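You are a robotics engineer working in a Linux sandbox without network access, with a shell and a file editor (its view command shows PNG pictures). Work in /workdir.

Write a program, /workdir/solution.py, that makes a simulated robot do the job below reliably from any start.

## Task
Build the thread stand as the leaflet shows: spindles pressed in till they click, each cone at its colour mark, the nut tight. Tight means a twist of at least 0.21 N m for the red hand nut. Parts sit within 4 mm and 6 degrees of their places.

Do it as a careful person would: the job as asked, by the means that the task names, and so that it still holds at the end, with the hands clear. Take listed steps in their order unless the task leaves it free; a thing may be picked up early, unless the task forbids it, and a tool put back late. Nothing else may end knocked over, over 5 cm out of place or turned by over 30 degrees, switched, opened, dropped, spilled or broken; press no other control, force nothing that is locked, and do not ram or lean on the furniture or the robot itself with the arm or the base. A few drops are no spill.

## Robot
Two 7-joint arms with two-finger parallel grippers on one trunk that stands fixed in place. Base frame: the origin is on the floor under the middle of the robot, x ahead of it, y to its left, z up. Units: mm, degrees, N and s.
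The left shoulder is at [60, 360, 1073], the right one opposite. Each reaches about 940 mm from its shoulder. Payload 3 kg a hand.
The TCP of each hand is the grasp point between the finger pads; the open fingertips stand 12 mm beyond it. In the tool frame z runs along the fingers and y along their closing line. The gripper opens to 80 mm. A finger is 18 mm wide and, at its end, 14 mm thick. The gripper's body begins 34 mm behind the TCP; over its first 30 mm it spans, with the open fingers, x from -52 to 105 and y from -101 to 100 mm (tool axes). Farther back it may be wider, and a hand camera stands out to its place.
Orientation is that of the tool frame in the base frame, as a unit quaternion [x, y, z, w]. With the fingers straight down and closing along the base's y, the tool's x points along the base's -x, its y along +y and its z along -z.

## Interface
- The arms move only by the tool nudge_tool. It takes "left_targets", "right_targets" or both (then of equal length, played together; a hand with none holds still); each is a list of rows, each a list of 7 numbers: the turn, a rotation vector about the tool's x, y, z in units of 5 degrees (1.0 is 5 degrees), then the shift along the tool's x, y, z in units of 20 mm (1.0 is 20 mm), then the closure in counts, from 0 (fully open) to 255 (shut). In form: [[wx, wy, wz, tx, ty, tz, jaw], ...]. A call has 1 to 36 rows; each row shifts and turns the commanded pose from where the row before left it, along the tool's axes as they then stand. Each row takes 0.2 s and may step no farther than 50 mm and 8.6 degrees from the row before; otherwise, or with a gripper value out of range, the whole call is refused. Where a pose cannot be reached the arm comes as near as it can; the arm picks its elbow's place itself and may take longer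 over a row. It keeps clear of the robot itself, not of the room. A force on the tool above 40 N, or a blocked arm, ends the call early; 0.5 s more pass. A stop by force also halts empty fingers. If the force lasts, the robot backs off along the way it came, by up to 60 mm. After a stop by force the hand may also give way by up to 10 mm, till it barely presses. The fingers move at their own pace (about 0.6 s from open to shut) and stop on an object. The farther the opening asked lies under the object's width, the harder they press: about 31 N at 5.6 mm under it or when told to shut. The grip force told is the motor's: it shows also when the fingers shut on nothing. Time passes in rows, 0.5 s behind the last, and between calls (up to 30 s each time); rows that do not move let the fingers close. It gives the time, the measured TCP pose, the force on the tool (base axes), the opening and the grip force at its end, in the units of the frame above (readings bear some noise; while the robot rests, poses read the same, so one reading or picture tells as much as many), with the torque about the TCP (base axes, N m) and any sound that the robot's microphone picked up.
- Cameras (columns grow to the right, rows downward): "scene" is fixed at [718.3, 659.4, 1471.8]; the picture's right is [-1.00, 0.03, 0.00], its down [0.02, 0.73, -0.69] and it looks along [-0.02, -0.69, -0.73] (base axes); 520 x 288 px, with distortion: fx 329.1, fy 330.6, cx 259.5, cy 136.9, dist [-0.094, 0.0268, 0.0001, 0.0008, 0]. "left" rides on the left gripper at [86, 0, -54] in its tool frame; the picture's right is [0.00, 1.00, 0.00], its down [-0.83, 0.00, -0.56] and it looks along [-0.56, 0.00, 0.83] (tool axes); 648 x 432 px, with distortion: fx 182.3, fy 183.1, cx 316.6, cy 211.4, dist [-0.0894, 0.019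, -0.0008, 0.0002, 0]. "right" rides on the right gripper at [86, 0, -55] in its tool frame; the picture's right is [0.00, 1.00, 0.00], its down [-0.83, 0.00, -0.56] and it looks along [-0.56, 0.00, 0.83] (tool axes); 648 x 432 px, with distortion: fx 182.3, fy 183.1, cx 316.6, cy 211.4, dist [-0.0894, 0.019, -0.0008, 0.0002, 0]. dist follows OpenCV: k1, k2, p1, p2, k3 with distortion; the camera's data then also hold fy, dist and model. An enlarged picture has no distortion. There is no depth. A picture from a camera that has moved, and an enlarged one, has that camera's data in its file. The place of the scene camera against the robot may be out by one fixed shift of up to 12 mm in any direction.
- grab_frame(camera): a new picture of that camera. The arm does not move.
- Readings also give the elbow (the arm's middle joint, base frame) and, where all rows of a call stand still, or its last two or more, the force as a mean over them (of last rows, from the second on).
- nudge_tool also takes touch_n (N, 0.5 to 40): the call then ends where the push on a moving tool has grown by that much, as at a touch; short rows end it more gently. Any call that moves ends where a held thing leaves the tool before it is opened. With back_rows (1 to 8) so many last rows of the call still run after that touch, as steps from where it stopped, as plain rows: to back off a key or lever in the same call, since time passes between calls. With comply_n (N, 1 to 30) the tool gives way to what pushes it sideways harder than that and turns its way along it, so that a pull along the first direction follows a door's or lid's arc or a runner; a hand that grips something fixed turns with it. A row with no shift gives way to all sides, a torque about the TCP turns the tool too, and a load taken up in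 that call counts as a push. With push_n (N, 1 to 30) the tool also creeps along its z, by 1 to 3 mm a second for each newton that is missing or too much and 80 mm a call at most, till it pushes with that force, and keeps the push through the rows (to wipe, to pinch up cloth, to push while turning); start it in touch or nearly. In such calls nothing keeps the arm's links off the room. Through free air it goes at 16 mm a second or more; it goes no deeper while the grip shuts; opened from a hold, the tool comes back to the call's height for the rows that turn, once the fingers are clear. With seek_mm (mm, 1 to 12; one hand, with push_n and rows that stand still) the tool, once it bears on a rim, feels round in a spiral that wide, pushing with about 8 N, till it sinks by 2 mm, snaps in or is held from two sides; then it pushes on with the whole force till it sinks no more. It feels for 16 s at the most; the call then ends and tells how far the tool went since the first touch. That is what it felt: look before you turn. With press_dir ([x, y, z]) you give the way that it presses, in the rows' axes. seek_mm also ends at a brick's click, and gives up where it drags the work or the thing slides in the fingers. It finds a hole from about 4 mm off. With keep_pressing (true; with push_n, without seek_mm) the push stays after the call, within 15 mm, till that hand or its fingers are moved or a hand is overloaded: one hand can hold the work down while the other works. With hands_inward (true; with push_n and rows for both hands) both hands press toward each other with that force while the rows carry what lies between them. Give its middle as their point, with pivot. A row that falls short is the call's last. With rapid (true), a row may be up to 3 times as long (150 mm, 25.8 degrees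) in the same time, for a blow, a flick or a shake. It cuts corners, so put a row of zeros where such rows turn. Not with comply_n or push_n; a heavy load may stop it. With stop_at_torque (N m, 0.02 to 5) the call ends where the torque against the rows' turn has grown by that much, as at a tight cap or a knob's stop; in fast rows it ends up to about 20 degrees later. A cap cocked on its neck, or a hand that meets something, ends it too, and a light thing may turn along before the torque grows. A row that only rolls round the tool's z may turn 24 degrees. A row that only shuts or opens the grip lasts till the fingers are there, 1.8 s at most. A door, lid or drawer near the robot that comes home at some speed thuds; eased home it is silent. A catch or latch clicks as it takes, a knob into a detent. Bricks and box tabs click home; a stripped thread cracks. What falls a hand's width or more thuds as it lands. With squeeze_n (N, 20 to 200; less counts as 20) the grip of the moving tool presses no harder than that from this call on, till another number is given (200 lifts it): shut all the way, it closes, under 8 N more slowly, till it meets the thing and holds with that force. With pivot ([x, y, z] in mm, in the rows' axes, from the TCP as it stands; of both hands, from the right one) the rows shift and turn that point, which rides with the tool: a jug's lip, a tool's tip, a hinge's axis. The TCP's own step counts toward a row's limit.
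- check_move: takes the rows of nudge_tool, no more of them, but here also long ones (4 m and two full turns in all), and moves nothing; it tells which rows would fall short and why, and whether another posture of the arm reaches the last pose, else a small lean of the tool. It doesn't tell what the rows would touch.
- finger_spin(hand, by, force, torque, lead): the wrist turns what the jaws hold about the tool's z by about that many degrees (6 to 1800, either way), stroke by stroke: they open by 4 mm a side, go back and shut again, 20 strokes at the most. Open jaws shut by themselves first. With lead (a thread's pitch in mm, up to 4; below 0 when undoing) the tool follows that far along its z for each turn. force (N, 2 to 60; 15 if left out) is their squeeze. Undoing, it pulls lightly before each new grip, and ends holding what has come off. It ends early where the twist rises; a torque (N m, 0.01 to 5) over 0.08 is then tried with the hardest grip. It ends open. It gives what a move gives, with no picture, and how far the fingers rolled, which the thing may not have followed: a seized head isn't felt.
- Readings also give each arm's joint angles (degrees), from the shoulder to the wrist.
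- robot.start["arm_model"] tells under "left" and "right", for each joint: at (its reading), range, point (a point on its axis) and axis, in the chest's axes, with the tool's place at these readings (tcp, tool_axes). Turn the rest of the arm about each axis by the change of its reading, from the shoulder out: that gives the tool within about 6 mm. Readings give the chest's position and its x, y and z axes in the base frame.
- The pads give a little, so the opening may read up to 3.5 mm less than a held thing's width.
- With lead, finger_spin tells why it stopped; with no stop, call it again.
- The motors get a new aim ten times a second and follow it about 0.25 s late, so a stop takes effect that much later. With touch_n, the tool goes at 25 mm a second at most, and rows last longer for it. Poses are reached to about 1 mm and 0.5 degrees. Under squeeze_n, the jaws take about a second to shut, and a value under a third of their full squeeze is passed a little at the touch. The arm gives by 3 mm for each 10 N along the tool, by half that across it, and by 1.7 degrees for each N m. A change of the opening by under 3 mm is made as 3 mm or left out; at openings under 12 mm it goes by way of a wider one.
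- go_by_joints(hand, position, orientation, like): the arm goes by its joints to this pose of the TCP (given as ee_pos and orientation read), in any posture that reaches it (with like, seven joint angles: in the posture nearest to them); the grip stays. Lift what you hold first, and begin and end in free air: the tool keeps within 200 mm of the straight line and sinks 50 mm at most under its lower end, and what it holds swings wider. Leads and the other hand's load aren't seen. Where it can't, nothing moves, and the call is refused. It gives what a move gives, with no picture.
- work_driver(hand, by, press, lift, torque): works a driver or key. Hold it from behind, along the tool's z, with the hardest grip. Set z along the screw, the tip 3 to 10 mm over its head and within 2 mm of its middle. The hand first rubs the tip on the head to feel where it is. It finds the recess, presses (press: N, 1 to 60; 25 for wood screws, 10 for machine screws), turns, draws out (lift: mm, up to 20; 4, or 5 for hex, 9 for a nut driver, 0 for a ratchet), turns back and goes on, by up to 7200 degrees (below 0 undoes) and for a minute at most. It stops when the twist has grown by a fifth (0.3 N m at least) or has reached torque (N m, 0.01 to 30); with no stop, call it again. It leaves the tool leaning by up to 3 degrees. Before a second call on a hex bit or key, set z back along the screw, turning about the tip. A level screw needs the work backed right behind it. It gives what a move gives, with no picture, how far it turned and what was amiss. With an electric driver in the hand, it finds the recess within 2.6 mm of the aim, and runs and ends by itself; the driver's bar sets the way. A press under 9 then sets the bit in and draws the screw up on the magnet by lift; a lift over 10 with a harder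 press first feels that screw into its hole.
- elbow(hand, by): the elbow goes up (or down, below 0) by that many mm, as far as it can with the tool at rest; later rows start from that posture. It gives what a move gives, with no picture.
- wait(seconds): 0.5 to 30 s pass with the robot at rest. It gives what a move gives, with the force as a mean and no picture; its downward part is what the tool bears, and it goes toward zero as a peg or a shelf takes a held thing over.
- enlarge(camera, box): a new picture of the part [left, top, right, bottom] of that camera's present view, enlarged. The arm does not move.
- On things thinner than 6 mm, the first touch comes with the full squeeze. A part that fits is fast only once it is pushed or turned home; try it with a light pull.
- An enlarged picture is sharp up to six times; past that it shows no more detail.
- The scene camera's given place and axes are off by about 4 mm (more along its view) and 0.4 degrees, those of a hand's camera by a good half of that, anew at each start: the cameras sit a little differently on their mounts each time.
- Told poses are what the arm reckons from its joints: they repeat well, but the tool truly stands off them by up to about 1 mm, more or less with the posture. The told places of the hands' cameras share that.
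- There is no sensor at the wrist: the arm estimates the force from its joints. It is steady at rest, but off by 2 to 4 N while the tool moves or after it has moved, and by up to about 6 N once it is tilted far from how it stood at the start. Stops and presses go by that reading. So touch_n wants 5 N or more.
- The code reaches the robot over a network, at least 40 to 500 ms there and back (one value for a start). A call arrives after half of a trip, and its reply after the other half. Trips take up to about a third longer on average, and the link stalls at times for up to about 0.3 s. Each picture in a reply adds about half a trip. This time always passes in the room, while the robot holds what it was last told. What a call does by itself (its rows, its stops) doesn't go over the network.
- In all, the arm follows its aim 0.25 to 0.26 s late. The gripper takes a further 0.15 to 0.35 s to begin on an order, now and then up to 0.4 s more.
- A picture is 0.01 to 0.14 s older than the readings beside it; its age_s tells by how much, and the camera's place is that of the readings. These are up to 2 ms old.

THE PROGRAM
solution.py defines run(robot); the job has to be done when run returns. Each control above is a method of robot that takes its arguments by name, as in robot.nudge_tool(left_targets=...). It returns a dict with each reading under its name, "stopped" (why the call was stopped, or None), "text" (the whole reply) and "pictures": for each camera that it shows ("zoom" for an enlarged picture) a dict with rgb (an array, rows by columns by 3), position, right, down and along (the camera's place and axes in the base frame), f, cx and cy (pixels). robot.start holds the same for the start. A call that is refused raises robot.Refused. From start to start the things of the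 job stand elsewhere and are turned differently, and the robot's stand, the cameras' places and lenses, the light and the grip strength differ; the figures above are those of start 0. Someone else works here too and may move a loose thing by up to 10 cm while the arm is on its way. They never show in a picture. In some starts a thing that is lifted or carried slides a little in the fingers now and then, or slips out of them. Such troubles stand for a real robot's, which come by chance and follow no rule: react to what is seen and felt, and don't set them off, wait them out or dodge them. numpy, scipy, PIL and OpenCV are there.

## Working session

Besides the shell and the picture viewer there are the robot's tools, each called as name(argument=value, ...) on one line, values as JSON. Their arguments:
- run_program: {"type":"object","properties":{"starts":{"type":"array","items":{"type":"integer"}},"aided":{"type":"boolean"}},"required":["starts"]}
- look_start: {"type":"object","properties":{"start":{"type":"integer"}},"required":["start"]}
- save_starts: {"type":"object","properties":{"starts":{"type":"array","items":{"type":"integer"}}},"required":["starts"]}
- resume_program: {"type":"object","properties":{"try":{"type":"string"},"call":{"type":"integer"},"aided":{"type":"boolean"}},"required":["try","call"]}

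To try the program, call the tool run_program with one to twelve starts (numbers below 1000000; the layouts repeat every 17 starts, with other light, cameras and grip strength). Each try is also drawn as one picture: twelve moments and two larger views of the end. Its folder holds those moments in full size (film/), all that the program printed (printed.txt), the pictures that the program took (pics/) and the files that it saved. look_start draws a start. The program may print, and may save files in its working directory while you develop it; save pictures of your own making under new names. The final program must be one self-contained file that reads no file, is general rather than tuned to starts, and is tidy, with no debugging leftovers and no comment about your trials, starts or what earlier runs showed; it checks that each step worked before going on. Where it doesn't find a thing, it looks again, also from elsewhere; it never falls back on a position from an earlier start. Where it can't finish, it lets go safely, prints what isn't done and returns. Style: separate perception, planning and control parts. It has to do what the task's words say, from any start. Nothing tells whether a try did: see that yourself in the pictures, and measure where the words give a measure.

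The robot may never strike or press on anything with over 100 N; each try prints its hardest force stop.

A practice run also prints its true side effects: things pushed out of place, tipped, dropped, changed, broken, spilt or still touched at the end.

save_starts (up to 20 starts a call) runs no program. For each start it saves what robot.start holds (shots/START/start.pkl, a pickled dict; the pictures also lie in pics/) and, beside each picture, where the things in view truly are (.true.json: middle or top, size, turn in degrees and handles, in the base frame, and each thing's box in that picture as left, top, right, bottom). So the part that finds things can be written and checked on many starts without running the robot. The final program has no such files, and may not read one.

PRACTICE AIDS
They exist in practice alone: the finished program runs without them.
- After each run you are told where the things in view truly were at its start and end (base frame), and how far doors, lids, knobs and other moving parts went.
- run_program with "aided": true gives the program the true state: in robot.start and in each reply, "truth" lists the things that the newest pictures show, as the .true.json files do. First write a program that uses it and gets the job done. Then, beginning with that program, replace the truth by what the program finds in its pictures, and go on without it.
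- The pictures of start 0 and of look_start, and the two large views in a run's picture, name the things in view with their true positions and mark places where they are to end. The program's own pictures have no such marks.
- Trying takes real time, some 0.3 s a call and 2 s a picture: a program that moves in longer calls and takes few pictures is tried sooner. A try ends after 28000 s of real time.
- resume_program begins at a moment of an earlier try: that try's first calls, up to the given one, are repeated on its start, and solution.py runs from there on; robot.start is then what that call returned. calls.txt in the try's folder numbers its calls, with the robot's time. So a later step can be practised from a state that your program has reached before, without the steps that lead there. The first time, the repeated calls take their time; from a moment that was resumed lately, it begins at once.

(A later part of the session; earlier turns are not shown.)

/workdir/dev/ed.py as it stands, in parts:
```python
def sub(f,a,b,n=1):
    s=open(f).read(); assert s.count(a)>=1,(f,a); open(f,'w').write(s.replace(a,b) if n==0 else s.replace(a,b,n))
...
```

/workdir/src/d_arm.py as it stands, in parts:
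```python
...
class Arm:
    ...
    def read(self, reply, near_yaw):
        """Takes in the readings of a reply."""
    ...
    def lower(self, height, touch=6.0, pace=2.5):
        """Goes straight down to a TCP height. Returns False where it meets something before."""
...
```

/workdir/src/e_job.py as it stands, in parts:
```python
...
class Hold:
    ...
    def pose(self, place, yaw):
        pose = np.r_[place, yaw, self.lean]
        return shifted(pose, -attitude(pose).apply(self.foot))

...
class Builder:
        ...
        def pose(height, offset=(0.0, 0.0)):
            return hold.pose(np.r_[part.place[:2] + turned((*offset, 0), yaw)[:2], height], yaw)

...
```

```bash
cd /workdir; for s in 035_start53 035_start63 035_start65 034_start47 034_start48; do echo == $s; grep -B4 -m1 "stops so far" runs/$s/log.txt | cut -c1-215; done; grep -E "NOTE|note|!!" runs/035_start63/log.txt | cut -c1-140 | head -24
```

```text
== 035_start53
NOTE take fallen spindle Grip(side='right', lean=66.0, behind=0, above=72.0) [ 718.6 -413.8  756.   -45.   -24. ] -> spindle [ 799.  -112.   835.   -28.5   66. ] 24
    109 r grip 24 23.8 [ 664.7 -396.2  905.5   -3.5   35.2] F [ 1.2 -2.4 -1.4] T 0.0 
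    110 r [ 718.6 -413.8  774.4  -45.   -24. ] e [-0.  -0.2  0.3  0.1 -0. ] F [-0.7 -2.3 -0.6] T -0.04 g 23.8 q61,36  
    111 r [ 718.6 -413.8  774.4  -45.   -24. ] e [ 0.1 -0.2  0.6  0.1 -0.1] F [-0.8 -2.1 -0.5] T -0.04 g 23.8 q61,36  
    112 r [ 718.6 -413.8  750.   -45.   -24. ] e [ 1.  -0.3  4.2  0.1 -0.1] F [-0.9 -2.2  2.2] T -0.06 g 23.8 q64,35 touch ['stops so far: 1, the hardest at 40 N', 'stopped in row 7 (right hand): the force on the to
== 035_start63
    96 r [ 778.2 -299.2  756.    -5.5    0. ] e [-0.7  0.5  0.3  0.1 -0.1] F [1.5 0.4 0.7] T -0.04 g 42.0 q56,14  
    97 r [ 778.2 -299.2  756.    -5.5    0. ] e [ 0.4  0.9  0.   0.1 -0.1] F [0.7 0.6 1.4] T -0.11 g 42.0 q57,14  
    98 r [ 778.2 -299.2  756.    -5.5    0. ] e [ 0.4  0.8  0.2 -0.  -0.1] F [0.9 0.6 1.3] T -0.12 g 42.0 q57,14  
    99 r [ 778.2 -299.2  756.    -5.5    0. ] e [-0.3  0.6  0.1  0.1 -0.1] F [1.3 1.2 2.3] T 0.07 g 42.0 q57,14  
    100 r [ 778.2 -299.2  750.    -5.5    0. ] e [-0.4 -0.   2.4  0.1  0.1] F [ 0.  -0.2  1.2] T 0.05 g 42.0 q57,14 touch ['stops so far: 1, the hardest at 40 N', 'stopped in row 4 (right hand): the force on the too
== 035_start65
NOTE take fallen spindle Grip(side='right', lean=66.0, behind=0, above=72.0) [ 633.8 -451.2  756.    -9.8  -24. ] -> spindle [812.1  55.  835.   -7.   66. ] 24
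    180 r grip 24 23.9 [ 579.7 -425.6  904.7  -34.    34.9] F [0.4 1.1 1.8] T 0.1 
    181 r [ 633.8 -451.2  774.4   -9.8  -24. ] e [-0.3 -0.2 -0.5 -0.1  0. ] F [-0.3 -1.3  3.7] T 0.17 g 23.9 q48,29  
    182 r [ 633.8 -451.2  774.4   -9.8  -24. ] e [-0.1 -0.1 -0.4 -0.1  0.1] F [-0.3 -1.   3.6] T 0.18 g 23.9 q48,29  
    183 r [ 633.8 -451.2  750.    -9.8  -24. ] e [ 0.2  0.2  4.8 -0.1  0.1] F [ 0.2 -1.4  3.6] T 0.18 g 23.9 q51,29 touch ['stops so far: 1, the hardest at 40 N', 'stopped in row 7 (right hand): the force on the too
== 034_start47
NOTE take fallen spindle Grip(side='right', lean=np.float64(15.0), behind=40.0, above=16.0) [ 736.7 -245.5  756.   -54.    15. ] -> fallen spindle [ 641.7 -371.7  756.   -45.    15. ] 42
    54 r grip 42.0 41.8 [ 720.7 -282.6  904.8    6.8   35.1] F [ 1.2 -0.5 -1.7] T 0.21 
    55 r [ 736.7 -245.5  756.   -54.    15. ] e [-0.2 -0.6 -0.1 -0.   0.1] F [ 1.3 -0.6 -1.1] T 0.02 g 41.8 q50,-17  
    56 r [ 736.7 -245.5  756.   -54.    15. ] e [ 0.   0.6  0.1  0.1 -0.1] F [ 1.3 -0.5 -1.6] T 0.0 g 41.8 q50,-17  
    57 r [ 736.7 -245.5  750.   -54.    15. ] e [-0.4 -0.4  4.5  0.1 -0.1] F [ 1.1  0.  -1.1] T -0.09 g 41.8 q50,-17 touch ['stops so far: 1, the hardest at 40 N', 'stopped in row 4 (right hand): the force on the to
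== 034_start48
NOTE take fallen mast Grip(side='right', lean=66.0, behind=0, above=135.0) [ 625.6 -399.5  756.  -180.5  -24. ] -> mast [ 570. -240.  875.  -90.   66.] 32
    337 r grip 32 32.3 [ 615.  -397.2  938.8   -3.6   34.9] F [-2.   2.4 -1. ] T -0.02 
    339 r [ 625.6 -399.5  779.6 -180.5  -24. ] e [ 0.4  0.2  0.7  0.1 -0.2] F [-0.6  0.9 -0.3] T 0.15 g 32.3 q35,17  
    340 r [ 625.6 -399.5  779.6 -180.5  -24. ] e [-0.1 -0.2 -0.4  0.1 -0.2] F [-0.5  0.6 -0.4] T 0.14 g 32.3 q35,17  
    341 r [ 625.6 -399.5  750.  -180.5  -24. ] e [-0.3 -0.5  4.8  0.1 -0.2] F [-1.3  0.9  0.1] T 0.01 g 32.1 q39,20 touch ['stops so far: 1, the hardest at 40 N', 'stopped in row 8 (right hand): the force on the too
NOTE sabotage [ 824.2 -318.8  966.     4.6   40.2] 0.0
!! Trying again: dropped 32.
 note fallen 15 fallen spindle [732.   -8.1 756. ] 78 0.0 q 0.47 False []
NOTE sabotage [ 802.7 -305.3  977.9    5.2   39.9] 0.0
!! Trying again: dropped 69.
 note fallen 25 fallen spindle [730.  -10.3 756. ] 78 0.0 q 0.48 False []
NOTE standing 25 spindle [ 730.8 -218.9  740. ] -8 q 0.72
NOTE fallen 28 fallen spindle [ 756.3 -296.9  740. ] -6 0.0 q 0.65 True []
NOTE fallen 30 fallen spindle [ 756.3 -297.1  740. ] -6 0.0 q 0.64 True []
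NOTE take fallen spindle Grip(side='right', lean=np.float64(0.0), behind=-22.0, above=16.0) [ 778.2 -299.2  756.    -5.5    0. ] -> fallen s
NOTE fallen 32 fallen spindle [ 600.7 -385.9  740. ] 0 0.0 q 0.62 True []
NOTE posture right [15.5, 4.5, -3.2, 116.7, -8.5, 34.8, -161.6] [-0.2  0.1  0.2 -0.1 -0.2]
NOTE fallen 34 fallen spindle [ 601.4 -386.4  740. ] 0 0.0 q 0.63 True []
NOTE take fallen spindle Grip(side='right', lean=66.0, behind=0, above=72.0) [ 623.4 -386.4  756.     0.   -24. ] -> spindle [787.7  58.1 83
!! Trying again: no spindle is to be had.
!! Trying again: no spindle is to be had.
!! Trying again: no spindle is to be had.
!! LOST no spindle is to be had
```

```bash
cd /workdir && cat dev/mk.sh && wc -l src/*.py && grep -n "feel" src/*.py
```

```text
#!/bin/bash
# usage: mk.sh [RESUME=path] [ONLY=list] [EXTRA=file]   (env)
cd /workdir
cat src/a_head.py src/b_see.py src/c_plan.py src/d_arm.py src/e_job.py > solution.py
if [ -z "$FINAL" ]; then
cat dev/tail.py >> solution.py
echo "RESUME='${RESUME}'; ONLY=[${ONLY}]" >> solution.py
[ -n "$EXTRA" ] && cat $EXTRA >> solution.py
fi
python3 -m py_compile solution.py
   167 src/a_head.py
   562 src/b_see.py
   625 src/c_plan.py
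   143 src/d_arm.py
   549 src/e_job.py
  2046 total
src/e_job.py:226:    def descend(self, arm, pose, feel=0.0):
src/e_job.py:227:        """Goes down round a thing to a pose, or up to feel mm farther, till just off the table."""
src/e_job.py:230:        arm.lower(pose[2] - feel, touch=8.0, pace=5.0)
src/e_job.py:231:        if arm.pose[2] > pose[2] + (4.5 if feel else 2.5):
src/e_job.py:234:        if feel:
src/e_job.py:311:        """Carries the held part to its goal and lowers it, feeling round where it does not go in."""
```

```bash
cd /workdir && cat src/d_arm.py
```

```text
# ================================================================== control
class Trouble(Exception):
    """A step did not work; another try may."""


class Lost(Exception):
    """The job cannot go on."""


class Arm:
    """Moves one hand. It keeps the pose wanted last, the pose commanded and the pose measured."""

    def __init__(self, robot, side):
        self.robot, self.side, self.outward = robot, side, 1 if side == "left" else -1
        self.opening, self.hold, self.clicked, self.cramped = 80.0, None, False, False
        self.read(robot.start, 180.0 * self.outward)
        self.command(self.pose)
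        self.linkage = Linkage(robot.start, side, self.pose)
        self.camera = Camera(robot, side)

    def read(self, reply, near_yaw):
        """Takes in the readings of a reply."""
        self.rotation = Rotation.from_quat(reply[f"{self.side}_orientation"])
        x, y, z = self.rotation.as_matrix().T
        self.pose = np.r_[reply[f"{self.side}_ee_pos"], near_yaw + wrap(bearing(y) + 90 - near_yaw),
                          np.degrees(np.arctan2(x[2], -z[2]))]
        self.force = np.array(reply[f"{self.side}_wrist_force"])
        self.twist = reply[f"{self.side}_torque"][2]
        self.gap, self.joints = reply[f"{self.side}_finger_gap"], reply[f"{self.side}_joint angles"]
        self.clicked |= bool(re.search("heard:.*(snap|click)", reply["text"]))

    def own(self, pose):
        """A pose of the left hand, mirrored if this is the right one."""
        return np.array(pose) * (1, self.outward, 1, self.outward, 1)

    def command(self, pose):
        self.wanted, self.commanded = pose, (pose[:3], attitude(pose))

    def rows(self, path):
        """A path as rows for nudge_tool."""
        rows, (place, rotation) = [], self.commanded
        for pose, turned_to in zip(path, attitude(path)):
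            step = np.r_[(rotation.inv() * turned_to).as_rotvec(degrees=True) / 5,
                         rotation.inv().apply(pose[:3] - place) / 20]
            rows.append([*step.round(6).tolist(), 255 * (1 - self.opening / 80)])
            place, rotation = pose[:3], turned_to
        return {f"{self.side}_targets": rows}

    def follow(self, *stops, pace=35.0, turn_pace=7.0, rest=1, **guards):
        """Goes through the stops, pace mm a row. Returns whether it got through unstopped."""
        return self.play(waypoints(self.wanted, stops, pace, turn_pace), rest, **guards)

    def play(self, path, rest=1, **guards):
        """Sends a path, and minds stops and slips. Returns whether the hand got through."""
        path = np.vstack([path, *[path[-1]] * rest])
        for part in np.array_split(path, (len(path) + 35) // 36):
            reply = self.robot.nudge_tool(**self.rows(part), **guards)
            self.read(reply, part[len(part) // 2, 3])
            self.cramped = "out of reach" in reply["text"]
            stopped = reply["stopped"] or self.cramped
            if "row's line" in reply["text"]:
                self.command(nearest(np.vstack([self.wanted, part]), self.pose))
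            else:
                self.command(self.pose if stopped else part[-1])
            if "left the tool" in reply["text"]:
                self.grip(self.opening)
            if self.hold and self.gap < 4:
                raise Trouble(f"the {self.hold.thing.name} slipped out of the fingers")
            if stopped:
                return False
        return True

    def move(self, *stops, **options):
        """Goes through free air; a steady miss of the end is made good in the moves that follow."""
        if not self.follow(*stops, **options):
            raise Trouble("the hand was stopped on its way")
        miss = self.pose - self.wanted
        if np.any(np.abs(miss) > (15, 15, 15, 5, 5)):
            self.command(self.pose)
            raise Trouble("the hand fell short of its place")
        trust = np.where(np.abs(miss) > (1.2, 1.2, 1.2, 0.7, 0.7), 0.8, 0.35)
        self.commanded = (self.wanted + trust * miss)[:3], Rotation.from_rotvec(
            trust[3:].max() * (self.rotation * self.commanded[1].inv()).as_rotvec()) * self.commanded[1]

    def take_posture(self, pose):
        """Goes to a pose by the joints, in the posture that the plans count on."""
        angles = self.linkage.solve(pose[None])[1][0]
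        self.read(self.robot.go_by_joints(hand=self.side, position=pose[:3].tolist(), like=angles.tolist(),
                                          orientation=attitude(pose).as_quat().tolist()), pose[3])
        self.cramped = False
        self.command(pose)

    def settle(self, pose, point=np.zeros(3), slack=0.7):
        """Goes to a pose until a point of the tool frame is over where that pose puts it."""
        place = pose[:3] + attitude(pose).apply(point)
        for _ in range(3):
            self.move(pose, pace=10.0)
            if apart(self.locate(point), place) < slack + 0.004 * np.linalg.norm(point):
                break

    def lower(self, height, touch=6.0, pace=2.5):
        """Goes straight down to a TCP height. Returns False where it meets something before."""
        bottom, before = np.r_[self.wanted[:2], height, self.wanted[3:]], np.inf
        while not self.follow(bottom, pace=pace, touch_n=touch):
            if before - self.pose[2] < 1.5 or self.pose[2] < height + 1:
                return False
            before = self.pose[2]
        return True

    def rise(self, by, pace=10.0):
        self.move(np.r_[self.wanted[:2], self.pose[2] + by, self.wanted[3:]], pace=pace)

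    def grip(self, opening):
        self.opening = opening
        row = [0.0] * 6 + [255 * (1 - opening / 80)]
        self.read(self.robot.nudge_tool(**{f"{self.side}_targets": [row]}), self.pose[3])

    def locate(self, point):
        return self.pose[:3] + self.rotation.apply(point)

    def in_tool(self, points):
        return self.rotation.inv().apply(points - self.pose[:3])

    def wide(self):
        return self.camera.wide(self.pose[:3])

    def sight(self, thing, reach=6.0, sinks=(), **options):
        """The thing as a close-up shows it near where it is expected, or None."""
        view = self.camera.close_up(self.in_tool(extent(thing, sinks)), self.pose[:3])
        return recognise(view, thing, reach, sinks, **options)

    def sight_dropped(self, guess):
        reach = max(HEIGHT[guess.part], HEIGHT[guess.kind]) / 2 + 12
        points = guess.place + turned([(x, y, 0) for x in (-reach, reach) for y in (-32, 32)], guess.yaw)
        return recognise_dropped(self.camera.close_up(self.in_tool(points), self.pose[:3]), guess)

    def sight_held(self, thing, lean, reach, sinks=()):
        """The like for a held thing, in the frame of a hand at the origin with that lean."""
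        tool = attitude((0, 0, 0, 0, lean))
        points = tool.inv().apply(extent(thing, sinks))
        return recognise(self.camera.close_up(points, np.zeros(3), tool.as_matrix()), thing, reach, sinks)
```

```bash
cd /workdir && cat src/e_job.py
```

```text
@dataclass
class Hold:
    """A part in the fingers, and the pose at which it was taken.

    Its foot is given in the tool frame; it is level at the hand's lean, and turned against its yaw.
    """
    thing: Thing
    origin: np.ndarray
    foot: np.ndarray
    lean: float
    turn: float = 0.0

    @property
    def in_sight(self):
        return self.lean < 60 and self.thing.kind in HANDLING

    def pose(self, place, yaw):
        pose = np.r_[place, yaw, self.lean]
        return shifted(pose, -attitude(pose).apply(self.foot))

    def cargo(self):
        """Points over the part's two ends, also where it would be after a slide, in the tool frame."""
        kind = self.thing.kind
        points = turned(underside(kind), self.turn)
        points = np.vstack([points + height * UP for height in (-sag(kind), 0, HEIGHT[kind])])
        return self.foot + attitude((0, 0, 0, 0, self.lean)).inv().apply(points)


PARK = (700.0, 480.0, 1050.0, 20.0, 20.0)
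LOOKOUTS = ((690.0, 230.0, 1010.0, 0.0, 25.0), (800.0, 330.0, 1020.0, 0.0, 35.0),
            (640.0, 50.0, 1020.0, -10.0, 15.0), (660.0, 400.0, 1020.0, 10.0, 10.0))
PROBES = (((0, 0), (0, 0)), ((0, 0), (1.3, 0), (-1.3, 0), (0, 1.3), (0, -1.3)),
          ((0, 0), (2.6, 0), (-2.6, 0), (1.3, 1.3), (-1.3, -1.3), (1.3, -1.3), (-1.3, 1.3)))
TRIES, REPEATS = 16, 3


class Builder:
    """Does the steps of the leaflet, checking each and trying again where one fails."""

    def __init__(self, robot):
        self.robot, self.scene, self.underway = robot, Scene(), False
        self.arms = {side: Arm(robot, side) for side in ("left", "right")}
        self.linkages = {side: arm.linkage for side, arm in self.arms.items()}

    def insist(self, action, *arguments):
        """Does something that can simply be done again if it fails."""
        for _ in range(REPEATS - 1):
            try:
                return action(*arguments)
            except (Trouble, self.robot.Refused) as trouble:
                print(f"Trying again: {trouble}.")
        return action(*arguments)

    # -------------------------------------------------------------- getting about
    def unwind(self, arm):
        """Takes an arm high over the work and into its usual posture."""
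        height = 1170.0 if arm.hold else 1100.0
        arm.follow(np.r_[arm.pose[:2], height, arm.pose[3:]])
        arm.take_posture(arm.own((*LOOKOUTS[0][:2], height, *LOOKOUTS[0][3:])))

    def travel(self, arm, pose, extra=()):
        if arm.cramped:
            self.unwind(arm)
        cargo = arm.hold and arm.hold.cargo()
        route = plan_route(self.scene, arm.linkage, arm.pose, pose, arm.gap, cargo, extra)
        arm.move(*route, pace=25.0 if arm.hold else 40.0, turn_pace=6.0 if arm.hold else 7.5)

    def park(self, arm):
        """Takes a hand aside, with its elbow up and out of the other arm's way."""
        if np.abs(arm.wanted - arm.own(PARK)).max() > 1:
            self.travel(arm, arm.own(PARK))
            if abs(arm.joints[2]) > 45:
                arm.take_posture(arm.own(PARK))

    def use(self, side):
        """The arm of this side with its elbow up, once the other is out of its way."""
        arm = self.arms[side]
        self.park(self.arms["right" if side == "left" else "left"])
        if abs(arm.joints[2]) > 70 and not arm.hold:
            self.unwind(arm)
        return arm

    def nearer_arm(self, place):
        return self.use("left" if place[1] > 0 else "right")

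    # -------------------------------------------------------------- looking
    def survey(self, arm, area=WORK_AREA):
        view = arm.wide()
        self.scene.notice(find_parts(view, area, self.scene.fitted), view, area)
        return view

    def look_from(self, arm, pose, area=WORK_AREA):
        pose[2] = safe_height(self.scene, arm.linkage, pose[None], 80.0)
        self.travel(arm, pose)
        arm.grip(80.0)
        return self.survey(arm, area)

    def look_at(self, arm, place, height, reach=150.0):
        return self.look_from(arm, plan_look(arm.linkage, place, height), around(place, reach))

    def look_around(self):
        """Yields views of the table from one place after another."""
        for lookout, side in itertools.product(LOOKOUTS, self.arms):
            arm = self.use(side)
            yield self.look_from(arm, arm.own(lookout))

    def get_ready(self):
        """Turns the hands, calibrates their cameras and finds the base and the parts."""
        for arm in self.arms.values():
            arm.move(arm.own((640.0, 260.0, 1030.0, 90.0, 0.0)), arm.own(LOOKOUTS[0]), rest=2)
        for arm in self.arms.values():
            arm.camera.calibrate_on_fingers(80.0)
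            arm.camera.wood = table_tone(arm.wide())
        views = [self.survey(arm) for arm in self.arms.values()]
        self.scene.leaflet = next(filter(None, map(find_leaflet, views)), None)
        self.locate_base(views)
        self.insist(self.locate_rack)
        for side in self.arms:
            self.insist(self.calibrate, side)

    def locate_base(self, views):
        """Finds the base. If it is covered now, it counts as being where it was seen last."""
        found = next(filter(None, map(find_base, itertools.chain(views, self.look_around()))), None)
        if found:
            self.scene.move_base(*found)
        elif not self.scene.base:
            raise Lost("the base is nowhere to be seen")

    def locate_rack(self):
        """Looks down on the spindles till their row shows the rack and the mast."""
        scene = self.scene
        for _ in itertools.chain([None], self.look_around()):
            if scene.parts("spindle"):
                middle = np.median([spindle.place for spindle in scene.parts("spindle")], axis=0)
                view = self.look_at(self.nearer_arm(middle), middle, 1030.0)
                found = find_rack(view, scene.parts("spindle"))
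                if found:
                    return scene.set_rack(*found)
        raise Lost("the rack of spindles is nowhere to be seen")

    def calibrate(self, side):
        """Sights the mast's socket from two heights, which gives the camera's tilt and the base's place."""
        arm, socket, sightings = self.use(side), self.scene.goal("mast", 0.0).guide, []
        for height in (TABLE + 260.0, TABLE + 90.0):
            self.travel(arm, overhead(socket.place, height, arm.linkage.azimuth(socket.place), 35.0))
            sightings.append((arm.sight(socket), arm.pose[2]))
        (far, top), (near, bottom) = sightings
        if far and near:
            arm.camera.calibrate_on_parallax(arm.rotation, top - bottom, far.place - near.place)
            self.scene.base.place = self.scene.base.place + near.place - socket.place

    def sight_placed(self, arm, part):
        """Looks whether a part stands where it should, with the camera straight over it."""
        if part.kind == "holder":
            return arm.sight(Thing("seated holder", part.place), least=0.55)
        return arm.sight(part, sinks=(0, -7) if part.kind == "nut" else ())

    def examine_standing(self, guess):
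        """Looks closely at what may be a stray rod, and notes it if it is one."""
        scene, arm = self.scene, self.nearer_arm(guess.place)
        pose = plan_look(arm.linkage, guess.place, guess.place[2] + HEIGHT[guess.kind] + 40)
        pose[2] = safe_height(scene, arm.linkage, pose[None], arm.gap, extra=[guess])
        self.travel(arm, pose, [guess])
        thing = arm.sight(guess, 14.0, (12, -12), turn=12.0, least=0.5)
        if thing and not any(apart(thing.place, other.place) < 9 for other in scene.loose + scene.fitted):
            scene.loose.append(thing)

    def examine_dropped(self, guess):
        """Looks closely at what may be a fallen or tumbled part, and notes it if it is one."""
        scene, arm = self.scene, self.nearer_arm(guess.place)
        view = self.look_at(arm, guess.place, TABLE + 135.0 + 0.3 * HEIGHT[guess.part])
        part, colour, area = guess.part, guess.colour, around(guess.place, 130)
        guess = scene.lacks(part, colour) and spot_dropped(view, part, colour, area,
                                                           scene.landmarks(part, colour))
        if not guess:
            return None
        guess.place[2] = scene.footing(guess)
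        thing = arm.sight_dropped(scene.bed(guess))
        if thing:
            scene.fallen.append(scene.bed(thing))
        return thing

    def search(self, kind, colour, first_views):
        """Looks over the table anew, and goes on while a part is missing, upright or on its side."""
        scene, mistaken = self.scene, []
        for number, view in enumerate(itertools.chain(first_views, self.look_around())):
            area, known = around(view.origin, 330), scene.landmarks(kind, colour) + mistaken
            if scene.lacks(kind, colour) and kind == "cone":
                scene.loose += find_misplaced(view, [scene.goal(kind, y, colour).thing for y in STATIONS])
            if scene.lacks(kind, colour) and kind in ROD_TOPS:
                guess = spot_standing(view, kind, area, known, scene.footing)
                if guess:
                    self.examine_standing(guess)
                    mistaken.append(guess)
            if scene.lacks(kind, colour) and kind in TAPERS:
                guess = spot_dropped(view, kind, colour, area, known)
                if guess and not self.examine_dropped(guess):
                    mistaken.append(guess)
            if number and not scene.lacks(kind, colour):
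                return

    # -------------------------------------------------------------- taking
    def pick(self, arm, transfer):
        """Goes over an upright part, looks whether it is still there and free, and takes it."""
        thing, grip, yaw = transfer.thing, transfer.grip, transfer.pick[3]
        scene, handling = self.scene, HANDLING[thing.kind]
        arm.grip(handling.opening)
        hover = transfer.pick.copy()
        hover[2] = thing.place[2] + HEIGHT[thing.kind] + FINGERTIP_DROP + 14
        hover[2] = safe_height(scene, arm.linkage, hover[None], arm.opening, without=thing)
        self.travel(arm, hover)
        self.survey(arm, around(thing.place, 170))
        seen = thing in scene.loose and (arm.sight(thing) or arm.sight(thing, sinks=(0, -12, -24)))
        if not seen:
            scene.doubt(thing)
            raise Trouble(f"the {thing.name} is no longer where it was")
        if handling.faces:
            yaw += wrap(seen.yaw - yaw, 90)
        thing.place, thing.yaw = seen.place, seen.yaw
        pose = grip.pose(thing.place, yaw)
        if not has_room(scene, arm.linkage, pose, thing):
            raise Trouble(f"there is no longer room for the hand at the {thing.name}")
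        self.take(arm, thing, pose)
        scene.loose.remove(thing)

    def descend(self, arm, pose, feel=0.0):
        """Goes down round a thing to a pose, or up to feel mm farther, till just off the table."""
        start = arm.wanted[2]
        arm.settle(np.r_[pose[:2], start, pose[3:]])
        arm.lower(pose[2] - feel, touch=8.0, pace=5.0)
        if arm.pose[2] > pose[2] + (4.5 if feel else 2.5):
            arm.rise(start - arm.pose[2])
            raise Trouble("the hand met something on its way down")
        if feel:
            arm.rise(0.8)

    def close(self, arm, hold, least, most):
        """Shuts the fingers on a part whose width lies between least and most."""
        opening = arm.opening
        arm.grip(0.0)
        if not least < arm.gap < most:
            arm.grip(opening)
            arm.rise(30.0)
            raise Trouble(f"the fingers did not close on the {hold.thing.name}")
        arm.hold, arm.clicked = hold, False

    def take(self, arm, thing, pose):
        """Grips an upright part. A rod that leans in the rack still has its foot in the hole."""
        self.descend(arm, pose)
        hole, width = self.scene.hole_of(thing), HANDLING[thing.kind].width
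        foot = hole.place if hole and apart(hole.place, thing.place) > 5 else thing.place
        slant = np.degrees((thing.place - foot) @ heading(pose[3]) / HEIGHT[thing.kind])
        hold = Hold(thing, pose, arm.in_tool(foot) * (1, 0, 1), arm.pose[4] + slant, thing.yaw - pose[3])
        self.close(arm, hold, width - 4.5, width + 4.5)

    def take_dropped(self, arm, transfer):
        """Grips a fallen or tumbled part, and notes the hold as it will be when the part is put down."""
        thing, pose, part = transfer.thing, transfer.pick, transfer.goal.thing
        arm.grip(transfer.opening)
        hover = pose.copy()
        hover[2] = safe_height(self.scene, arm.linkage, pose[None], arm.opening, doubt=0.0)
        self.travel(arm, hover)
        self.scene.fallen.remove(thing)
        radius, taper = TAPERS[thing.part]
        tumbled = thing.kind.startswith("tumbled")
        self.descend(arm, pose, 6.0 if radius < 10 else 3.0 * tumbled)
        if tumbled:
            level, middle = attitude(transfer.release).inv(), thing.point(z=HEIGHT[thing.kind] / 2)
            foot = arm.in_tool(middle) * (1, 0, 1) - level.apply(HEIGHT[thing.kind] / 2 * UP)
            hold = Hold(part, pose, foot, transfer.release[4])
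        elif part.kind == thing.kind:
            foot = arm.in_tool(transfer.grip.place(pose)) * (1, 0, 1)
            hold = Hold(part, pose, foot, arm.pose[4], part.yaw - transfer.release[3])
        else:
            foot = thing.point(-HEIGHT[thing.part] / 2, 0.0, radius)
            hold = Hold(part, pose, arm.in_tool(foot) * (1, 0, 1), arm.pose[4] + 90 + taper)
        self.close(arm, hold, 1.1 * radius, arm.opening - 7)

    # -------------------------------------------------------------- putting
    def check_hold(self, arm, to_foot):
        """Measures anew where the part sits in the fingers."""
        hold = arm.hold
        kind, upright = hold.thing.kind, attitude((0, 0, 0, 0, hold.lean))
        expected = Thing(kind, upright.apply(hold.foot), hold.turn)
        sinks = (0, 12, 24, 36) if HEIGHT[kind] > 50 else (3,)
        foot = (arm.sight_held(expected, hold.lean, 8.0, sinks) or expected).place
        if (to_foot or apart(foot, expected.place) > 3) and f"{kind} foot" in OUTLINES:
            end = arm.sight_held(Thing(f"{kind} foot", foot), hold.lean, 6.0)
            if end:
                hold.lean -= np.degrees((end.place[0] - foot[0]) / HEIGHT[kind])
                foot = end.place
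        hold.foot = upright.inv().apply(foot)

    def aim(self, arm, transfer, closely):
        """Brings the part beside its goal, and measures both the goal and the hold from there."""
        goal, hold, yaw = transfer.goal, arm.hold, transfer.release[3]
        kind, place = goal.thing.kind, goal.thing.place
        aside = (-28, 28 * np.sign(heading(yaw)[1])) if kind == "bar" else (-SHAPES[kind][0][4] - 22, 0)
        aside = turned((*aside, 0), yaw) * bool(goal.guide and hold.in_sight)
        pose = hold.pose(np.r_[place[:2], goal.mouth + 12 + sag(kind)] + aside, yaw)
        pose[2] = safe_height(self.scene, arm.linkage, pose[None], arm.gap, hold.cargo(), 0.0)
        self.travel(arm, pose)
        if hold.in_sight:
            self.check_hold(arm, closely or kind == "mast")
            seen = arm.sight(goal.guide, 9.0) if goal.guide else goal.thing
            if not seen:
                raise Trouble(f"the place for the {kind} is not where it was")
            place[:2] = seen.place[:2]

    def put(self, arm, transfer):
        """Carries the held part to its goal and lowers it, feeling round where it does not go in."""
        goal, hold, yaw = transfer.goal, arm.hold, transfer.release[3]
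        part = goal.thing
        lowest = transfer.release[2] - transfer.grip.above
        enough = goal.mouth - 2.5 if part.kind == "nut" else lowest + 3

        def pose(height, offset=(0.0, 0.0)):
            return hold.pose(np.r_[part.place[:2] + turned((*offset, 0), yaw)[:2], height], yaw)

        arm.rise(45.0 if hold.thing.place[2] > TABLE + 1 else 10.0, pace=6.0)
        for round_, offsets in enumerate(PROBES):
            self.aim(arm, transfer, round_ > 0)
            arm.move(pose(max(goal.mouth + 12, arm.locate(hold.foot)[2])), rest=0)
            for offset in offsets:
                arm.settle(pose(max(goal.mouth, lowest) + (5 if goal.guide else 20), offset), hold.foot)
                arm.lower(pose(lowest - 3 * (lowest < part.place[2] + 0.5))[2])
                if not goal.guide or arm.locate(hold.foot)[2] < enough:
                    return
                arm.rise(goal.mouth + 5 - arm.locate(hold.foot)[2])
        raise Trouble(f"the {part.kind} does not go in")

    def let_go(self, arm, part, clear=TABLE):
        """Opens the fingers, rises over the height clear, and brings the camera over the part."""
        arm.hold = None
        arm.grip(HANDLING[part.part].opening + 10 * (part.kind != part.part))
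        height = max(clear, part.place[2] + HEIGHT[part.kind], arm.pose[2] - 20) + FINGERTIP_DROP + 14
        usual = 15 < arm.wanted[4] < 60
        stops = np.array([arm.wanted, overhead(part.place, height, *arm.wanted[3:]) if usual else arm.wanted])
        stops[:, 2] = height
        stops[:, 2] = safe_height(self.scene, arm.linkage, stops, arm.opening, extra=[part])
        arm.move(*stops, pace=14.0)
        if not usual:
            self.travel(arm, plan_look(arm.linkage, part.place, stops[0, 2] + 20), [part])

    def press_home(self, arm):
        """Pushes the held spindle down, a little harder each time. Returns whether it clicked."""
        start, pose = arm.pose, arm.wanted
        while not arm.clicked and arm.force[2] < 32 and pose[2] > start[2] - 40:
            pose = shifted(pose, np.r_[0.6 * (start - arm.pose)[:2], -3.0])
            arm.follow(pose, pace=1.5)
        arm.follow(np.r_[start[:2], arm.pose[2], arm.wanted[3:]], pace=4.0)
        return arm.clicked

    def tighten(self, arm):
        """Turns the held nut down stroke by stroke, till the pads slip on it with twist to spare.

        The twist of slipping pads swings with the nut's twelve flats, so the strokes end at three angles.
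        """
        hold, axis = arm.hold, self.scene.goal("nut", 0.0).thing.place
        yaws = arm.pose[3] + np.arange(-100, 101, 5.0)
        first, last = stroke_range(arm.linkage, np.array([hold.pose(axis + 8 * UP, yaw) for yaw in yaws]))
        height, turns, twists = arm.locate(hold.foot)[2] - axis[2], 0.0, []
        arm.hold = None
        while turns < THREAD_TURNS + 3.5 and len(twists) < 80:
            end = yaws[first] + 10 * (len(twists) % 3)
            stroke = np.linspace(arm.wanted[3], end, int(abs(arm.wanted[3] - end) / 8) + 2)
            place = axis + (height - 2.5 * (turns < 1.4)) * UP
            arm.play(np.array([hold.pose(place, yaw) for yaw in stroke]), rest=1)
            loaded, turns = arm.twist, turns + (stroke[0] - arm.pose[3]) / 360
            arm.grip(HANDLING["nut"].opening)
            twists.append(loaded - arm.twist)
            if turns > THREAD_TURNS + 0.6 and sorted(twists[-6:])[-2] > 1.3 * TIGHT:
                break
            height = 3.5 if turns < 1.4 else 1.0
            arm.move(hold.pose(axis + height * UP, yaws[last]), turn_pace=8.4, rest=0)
            arm.grip(0.0)
        return max(twists[-9:]) >= TIGHT

    def straighten(self, arm, grip, nut):
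        """Turns mast and bar back within the play of the socket, which tightening has taken up.

        It stops a little short of straight, so as not to load the nut in the way that undoes it.
        """
        axis, bar = self.scene.goal("nut", 0.0).thing.place, self.scene.goal("bar", 0.0).thing
        for _ in range(3):
            bar.place[:2] = nut.place[:2]
            seen = arm.sight(bar, 4.0, behind=[nut], turn=9.0)
            skew = wrap(seen.yaw - bar.yaw, 180) if seen else 0.0
            if abs(skew) < 3.2 and apart(nut.place, axis) < 2.5:
                return
            nut.place[2] = axis[2]
            pose = grip.pose(nut.place, arm.linkage.azimuth(axis))
            self.take(arm, nut, pose)
            hold, arm.hold, nut.place = arm.hold, None, axis.copy()
            arm.follow(hold.pose(axis, pose[3] - np.clip(skew + 1.5, -4, 4)), pace=1.0, turn_pace=1.0, rest=3)
            self.let_go(arm, nut)
            nut = self.sight_placed(arm, nut) or nut

    def finish(self, arm, transfer, final):
        """Makes the part fast where that is called for, lets it go and checks that it is in its place."""
        part, fast = transfer.goal.thing, True
        if final and part.kind == "spindle":
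            fast, part.place[2] = self.press_home(arm), TABLE + SPINDLE_HOME
        if final and part.kind == "nut":
            fast = self.tighten(arm)
        self.let_go(arm, part, transfer.goal.mouth)
        seen = self.sight_placed(arm, part)
        if not seen:
            raise Trouble(f"the {part.name} is not where it was put")
        if not fast or seen.place[2] > part.place[2] + 4:
            raise Trouble(f"the {part.name} is not fast yet")
        if final and part.kind == "nut":
            self.straighten(arm, transfer.grip, seen)
        (self.scene.fitted if final else self.scene.loose).append(part)

    # -------------------------------------------------------------- the steps
    def rescue(self, thing):
        """Stands a fallen part up, or lays it where that can be done. Returns whether a hand could."""
        scene = self.scene
        scene.fallen.remove(thing)
        thing = self.examine_dropped(thing)
        if not thing:
            raise Trouble("the fallen part is no longer where it was")
        transfer = plan_rescue(scene, self.linkages, thing)
        if not transfer:
            return False
        arm, part = self.use(transfer.grip.side), transfer.goal.thing
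        part.colour = thing.colour
        self.take_dropped(arm, transfer)
        self.put(arm, transfer)
        if part.kind == thing.kind:
            self.let_go(arm, part)
            self.examine_dropped(part)
        else:
            self.finish(arm, transfer, False)
        return True

    def attempt(self, goal):
        """Moves one part, to its goal or on the way there."""
        scene, kind, colour = self.scene, goal.thing.kind, goal.thing.colour
        if any(self.rescue(thing) for thing in scene.dropped(kind, colour)):
            return
        things = scene.parts(kind, colour)
        there = [thing for thing in things if apart(thing.place, goal.thing.place) < 10]
        strays = [thing for thing in things if kind in ROD_TOPS and not scene.hole_of(thing)]
        transfer = (plan_next(scene, self.linkages, there or strays, goal)
                    or plan_next(scene, self.linkages, things, goal))
        for thing in things + scene.dropped(kind, colour):
            transfer = transfer or plan_clearing(scene, self.linkages, thing, goal)
        if not transfer:
            for thing in things if kind in TILTS else ():
                scene.doubt(thing)
            raise Trouble(f"no {goal.thing.name} is to be had")
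        arm = self.use(transfer.grip.side)
        transfer.goal.thing.colour = transfer.thing.colour
        self.pick(arm, transfer)
        self.underway = transfer.goal is goal
        if not (there and self.underway):
            self.put(arm, transfer)
        self.finish(arm, transfer, self.underway)

    def put_back(self, arm):
        """Sets a squat part on the free table, where it comes to lie flat, and any other where it was."""
        hold = arm.hold
        spare = hold.thing.kind in TILTS and plan_set_down(self.scene, arm.linkage, hold)
        if spare:
            hold.thing.place, hold.origin = spare
        pose = hold.origin.copy()
        pose[2] = safe_height(self.scene, arm.linkage, pose[None], arm.gap, hold.cargo(), 0.0)
        self.travel(arm, pose)
        arm.lower(hold.origin[2] - 2)
        self.let_go(arm, hold.thing)
        if hold.in_sight:
            self.scene.loose.append(hold.thing)

    def free_hand(self, arm):
        """Takes back what the hand still holds, and opens it."""
        if arm.hold and arm.gap > 4:
            self.put_back(arm)
        arm.hold = None
        arm.grip(min(max(arm.opening, arm.gap + 14), 80.0))

    def recover(self, goal):
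        """Frees the hands after a mishap, and finds out where the part and the base are now."""
        scene, part, views = self.scene, goal.thing, []
        for arm in [arm for arm in self.arms.values() if arm.hold or arm.opening == 0]:
            self.free_hand(arm)
            views.append(self.look_at(arm, arm.pose[:3], max(arm.pose[2], 1010.0), 300.0))
        if self.underway:
            arm = self.nearer_arm(part.place)
            views.append(self.look_at(arm, scene.base.place, 1030.0))
            self.locate_base(views[-1:])
            top = max(goal.mouth, part.place[2] + HEIGHT[part.kind], TABLE + 150)
            self.travel(arm, plan_look(arm.linkage, part.place, top + 35))
            if self.sight_placed(arm, part):
                (scene.loose if part.kind in ("spindle", "nut") else scene.fitted).append(part)
            self.underway = False
        self.search(part.kind, part.colour, views)

    def fit(self, kind, station=0.0, colour=""):
        """Fits one part. It gives up once the same trouble keeps coming back."""
        scene, count, troubles, troubled = self.scene, len(self.scene.fitted), [], False
        for _ in range(TRIES):
            try:
                if troubled:
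                    self.recover(scene.goal(kind, station, colour))
                troubled = False
                if len(scene.fitted) == count:
                    self.attempt(scene.goal(kind, station, colour))
            except (Trouble, self.robot.Refused) as trouble:
                troubled, troubles = True, [*troubles, str(trouble)]
                if troubles.count(str(trouble)) > REPEATS:
                    raise Lost(trouble) from None
                print(f"Trying again: {trouble}.")
            if len(scene.fitted) > count and not troubled:
                self.underway = False
                return
        raise Lost(f"the {scene.goal(kind, station, colour).thing.name} could not be fitted")

    def steps(self):
        """The kind, station and colour of each part, in the leaflet's order."""
        cones = sorted(self.scene.marks.items(), key=lambda mark: mark[1])
        return [*((kind, station) for kind in ("spindle", "plate", "holder") for station in STATIONS),
                *(("cone", station, colour) for colour, station in cones),
                ("mast",), ("bar",), ("nut",)]

    def withdraw(self):
        """Sets down whatever is still held, and takes the hands clear of the work."""
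        for arm in sorted(self.arms.values(), key=lambda arm: arm.opening):
            try:
                if arm.hold or arm.opening == 0:
                    self.insist(self.free_hand, arm)
                self.insist(self.park, arm)
            except (Trouble, self.robot.Refused) as trouble:
                print(f"The {arm.side} hand could not be taken clear: {trouble}.")


def run(robot):
    """Builds the stand, takes the hands clear and tells what, if anything, is left undone."""
    builder = Builder(robot)
    try:
        builder.get_ready()
        for step in builder.steps():
            builder.fit(*step)
    except Exception as reason:
        print(f"Giving up: {reason}.")
    builder.withdraw()
    missing = builder.scene.still_to_fit()
    print(f"Not fitted: {', '.join(missing)}." if missing else "The thread stand is built.")
```

```bash
cd /workdir && cat > tmp/e29.py <<'EOF'
exec(open('dev/ed.py').read())
sub(E, """        arm.lower(pose[2] - feel, touch=8.0, pace=5.0)
""", """        if arm.lower(pose[2] + feel / 3, touch=8.0, pace=5.0) and feel:
            arm.lower(pose[2] - feel, pace=1.0)
""")
EOF
python3 tmp/e29.py; sed -n 226,240p src/e_job.py; cat tmp/v4.py; cat tmp/x.py; grep -v "^ *$" runs/035_start63/log.txt | tail -60 | cut -c1-220
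```

```text
    def descend(self, arm, pose, feel=0.0):
        """Goes down round a thing to a pose, or up to feel mm farther, till just off the table."""
        start = arm.wanted[2]
        arm.settle(np.r_[pose[:2], start, pose[3:]])
        if arm.lower(pose[2] + feel / 3, touch=8.0, pace=5.0) and feel:
            arm.lower(pose[2] - feel, pace=1.0)
        if arm.pose[2] > pose[2] + (4.5 if feel else 2.5):
            arm.rise(start - arm.pose[2])
            raise Trouble("the hand met something on its way down")
        if feel:
            arm.rise(0.8)

    def close(self, arm, hold, least, most):
        """Shuts the fingers on a part whose width lies between least and most."""
        opening = arm.opening
import sys; a=sys.argv[1:]; sys.argv=['x']
exec(open('/workdir/dev/st.py').read())
ims=[];C={}
for x in a:
    r,i=x.split(':'); E=C.setdefault(r,None) or load(r); C[r]=E; ims.append(draw(mk(E[int(i)]),label=x[4:]))
sheet(ims,min(3,len(ims)),520)
SAB.update(spindle=2,p=0.6)
    170 r grip 0.0 9.2 [ 846.1 -256.8  833.    10.1   39.9] F [ 2.3 -1.7  1.6] T 0.18 ['stops so far: 1, the hardest at 40 N']
    171 r [ 846.2 -257.   878.    10.    40. ] e [-0.2 -0.3 -0.4 -0.1 -0.2] F [ 1.5 -1.5  4. ] T 0.17 g 9.2 q49,15  ['stops so far: 1, the hardest at 40 N']
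    172 r [763.7  45.7 901.9  27.2  39.9] e [-0.2  0.1 -0.6  0.1  0.1] F [ 1.1 -2.5  3.2] T 0.15 g 9.2 q49,16  ['stops so far: 1, the hardest at 40 N']
  see 43 spindle [  0.   -0.  -87.9] d [0.4 0.1 0. ] yaw -10.0 q 0.81 []
  held spindle true centre in hand frame [  1.    0.8 -38.3] model [  0.3  -0.  -37.9] tilt 0
  see 44 boss [787.7  58.1 740. ] d [0.3 0.5 0. ] yaw -2.8 q 0.70 [([777.0, 8.0], [740.0, 784.0], -93.0, 0)]
    175 r [787.7  58.3 901.3  27.2  39.9] e [-0.3 -0.  -0.2  0.1  0.1] F [ 2.8 -2.   2.6] T 0.09 g 9.2 q55,19  ['stops so far: 1, the hardest at 40 N']
    176 r [787.7  58.3 864.9  27.2  39.9] e [ 0.6 -0.3 -0.1  0.1  0.1] F [-0.5 -1.6  2.5] T 0.08 g 9.2 q58,16  ['stops so far: 1, the hardest at 40 N']
    177 r [787.7  58.3 847.9  27.2  39.9] e [-0.3 -0.3  5.5 -0.1  0.1] F [ 1.1 -2.8  1.4] T 0.27 g 9.2 q60,15 touch ['stops so far: 1, the hardest at 40 N', "stopped in row 8 (right hand): touch; cmd lies on the row's li
    178 r [787.7  58.3 847.9  27.2  39.9] e [-0.3 -0.4  2.4 -0.1  0.1] F [ 1.2 -2.7  5.9] T 0.22 g 9.2 q60,15 touch ['stops so far: 1, the hardest at 40 N']
    179 r [787.7  58.3 844.9  27.2  39.9] e [-0.4 -0.5  4.7 -0.1  0.1] F [ 0.9 -3.1  8.4] T 0.22 g 9.2 q60,15  ['stops so far: 1, the hardest at 40 N']
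    180 r [787.7  58.4 841.9  27.2  39.9] e [-0.2 -0.7  7.  -0.1  0.1] F [ 0.3 -3.4 11.5] T 0.21 g 9.2 q60,15  ['stops so far: 1, the hardest at 40 N']
    181 r [787.7  58.5 838.9  27.2  39.9] e [ 0.  -0.2  8.9  0.   0.1] F [-1.4 -4.5 14.6] T 0.15 g 9.2 q61,15  ['stops so far: 1, the hardest at 40 N']
    182 r [787.5  58.3 835.9  27.2  39.9] e [ 0.5  0.   8.3 -0.1  0.1] F [-0.3 -2.9 13.3] T 0.11 g 9.2 q61,15  ['heard: snap', 'stops so far: 1, the hardest at 40 N']
    183 r [787.4  57.9 844.2  27.2  39.9] e [0.6 0.2 0.1 0.1 0.2] F [ 2.3 -1.2  0.1] T 0.2 g 9.2 q61,15  ['stops so far: 1, the hardest at 40 N']
    184 r grip 24 24.1 [787.   58.1 845.   27.3  40.2] F [ 2.7 -1.8  2.5] T 0.17 ['stops so far: 1, the hardest at 40 N']
    185 r [760.7  44.5 884.7  27.2  39.9] e [ 0.3 -0.5  1.4 -0.1  0.2] F [ 2.6 -1.1  0.6] T 0.12 g 24.1 q50,14  ['stops so far: 1, the hardest at 40 N']
  see 45 spindle [788.   58.6 756. ] d [ 0.  -0.3  0. ] yaw -2.8 q 0.77 [([788.0, 59.0], [756.0, 856.0], -78.0, 0)]
STEP 2 calls 186 time 415.3
==== ('spindle', -52.0)
!! Trying again: no spindle is to be had.
    187 r [ 700. -480. 1050.  -20.   20.] e [-0.5  0.6  1.7  0.2  0.1] F [1.3 2.1 3. ] T -0.05 g 24.1 q11,23  ['stops so far: 1, the hardest at 40 N']
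    188 l [ 690.  230. 1010.    0.   25.] e [-0.3  0.3 -0.3  0.   0.3] F [1.6 2.  0.3] T -0.24 g 24.1 q11,3  ['stops so far: 1, the hardest at 40 N']
    189 l grip 80.0 79.7 [ 689.6  230.  1010.2    0.    25.3] F [ 1.2  2.4 -0.1] T -0.17 ['stops so far: 1, the hardest at 40 N']
  survey 46 s2 p4 h4 c4 m1 b1 n1
    191 l [ 700.  480. 1050.   20.   20.] e [-0.3  0.3  0.1 -0.1  0.2] F [-0.1 -1.9 -0.8] T 0.03 g 79.7 q10,-4  ['stops so far: 1, the hardest at 40 N']
    192 r [ 690. -230. 1010.    0.   25.] e [ 0.5  0.9  0.6 -0.  -0.3] F [ 2.5 -1.7  3. ] T 0.05 g 24.1 q13,29  ['stops so far: 1, the hardest at 40 N']
    193 r grip 80.0 80.1 [ 690.2 -229.4 1009.9   -0.    25.1] F [ 0.9 -2.5  1.9] T 0.2 ['stops so far: 1, the hardest at 40 N']
  survey 47 s2 p4 h4 c4 m1 b1 n1
RECOVER []
!! Trying again: no spindle is to be had.
    195 r [ 700. -480. 1050.  -20.   20.] e [ 0.3  0.2 -0.2 -0.1 -0. ] F [-0.6 -0.2  1.4] T -0.08 g 80.1 q11,22  ['stops so far: 1, the hardest at 40 N']
    196 l [ 690.  230. 1010.    0.   25.] e [-0.2 -0.1 -0.2 -0.1 -0.2] F [1.9 0.2 1. ] T -0.05 g 79.7 q11,5  ['stops so far: 1, the hardest at 40 N']
    197 l grip 80.0 79.7 [ 689.9  230.  1010.1   -0.1   24.8] F [2.  0.  0.9] T -0.04 ['stops so far: 1, the hardest at 40 N']
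  survey 48 s2 p4 h4 c4 m1 b1 n1
    199 l [ 700.  480. 1050.   20.   20.] e [-0.2  0.5 -0.1  0.1 -0. ] F [ 0.5  0.9 -0.7] T 0.02 g 79.7 q10,-6  ['stops so far: 1, the hardest at 40 N']
    200 r [ 690. -230. 1010.    0.   25.] e [ 0.6  0.2  0.  -0.  -0. ] F [ 0.9 -0.9  3.1] T 0.06 g 80.1 q13,28  ['stops so far: 1, the hardest at 40 N']
    201 r grip 80.0 80.1 [ 690.5 -229.7 1010.    -0.    25. ] F [ 1.1 -0.5  3. ] T 0.06 ['stops so far: 1, the hardest at 40 N']
  survey 49 s2 p4 h4 c4 m1 b1 n1
RECOVER []
!! Trying again: no spindle is to be had.
    203 r [ 700. -480. 1050.  -20.   20.] e [-0.2  0.3 -0.8  0.1  0.1] F [ 2.5 -0.8  1.5] T 0.15 g 80.1 q11,22  ['stops so far: 1, the hardest at 40 N']
    204 l [ 690.  230. 1010.    0.   25.] e [-0.1 -0.4  0.   0.1 -0.2] F [-0.5  1.4  0. ] T -0.11 g 79.7 q11,3  ['stops so far: 1, the hardest at 40 N']
    205 l grip 80.0 79.7 [ 689.9  229.7 1010.3    0.1   24.8] F [-0.7  1.1  0.4] T -0.1 ['stops so far: 1, the hardest at 40 N']
  survey 50 s2 p4 h4 c4 m1 b1 n1
    207 l [ 700.  480. 1050.   20.   20.] e [-0.2 -0.1 -0.1 -0.  -0.1] F [0.5 0.3 0.2] T -0.04 g 79.7 q10,-3  ['stops so far: 1, the hardest at 40 N']
    208 r [ 690. -230. 1010.    0.   25.] e [ 0.2  0.  -0.2 -0.2  0.1] F [0.5 0.2 2.5] T 0.0 g 80.1 q13,28  ['stops so far: 1, the hardest at 40 N']
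    209 r grip 80.0 80.1 [ 690.2 -230.  1010.    -0.2   25.1] F [0.5 0.6 3.1] T 0.0 ['stops so far: 1, the hardest at 40 N']
  survey 51 s2 p4 h4 c4 m1 b1 n1
RECOVER []
!! LOST no spindle is to be had
Traceback (most recent call last):
  File "solution.py", line 2174, in run
    try: b.fit(*step)
         ~~~~~^^^^^^^
  File "solution.py", line 2010, in fit
    raise Lost(trouble) from None
<run_path>.Lost: no spindle is to be had
[]
END 213 530.8 real 583 cpu 159
```

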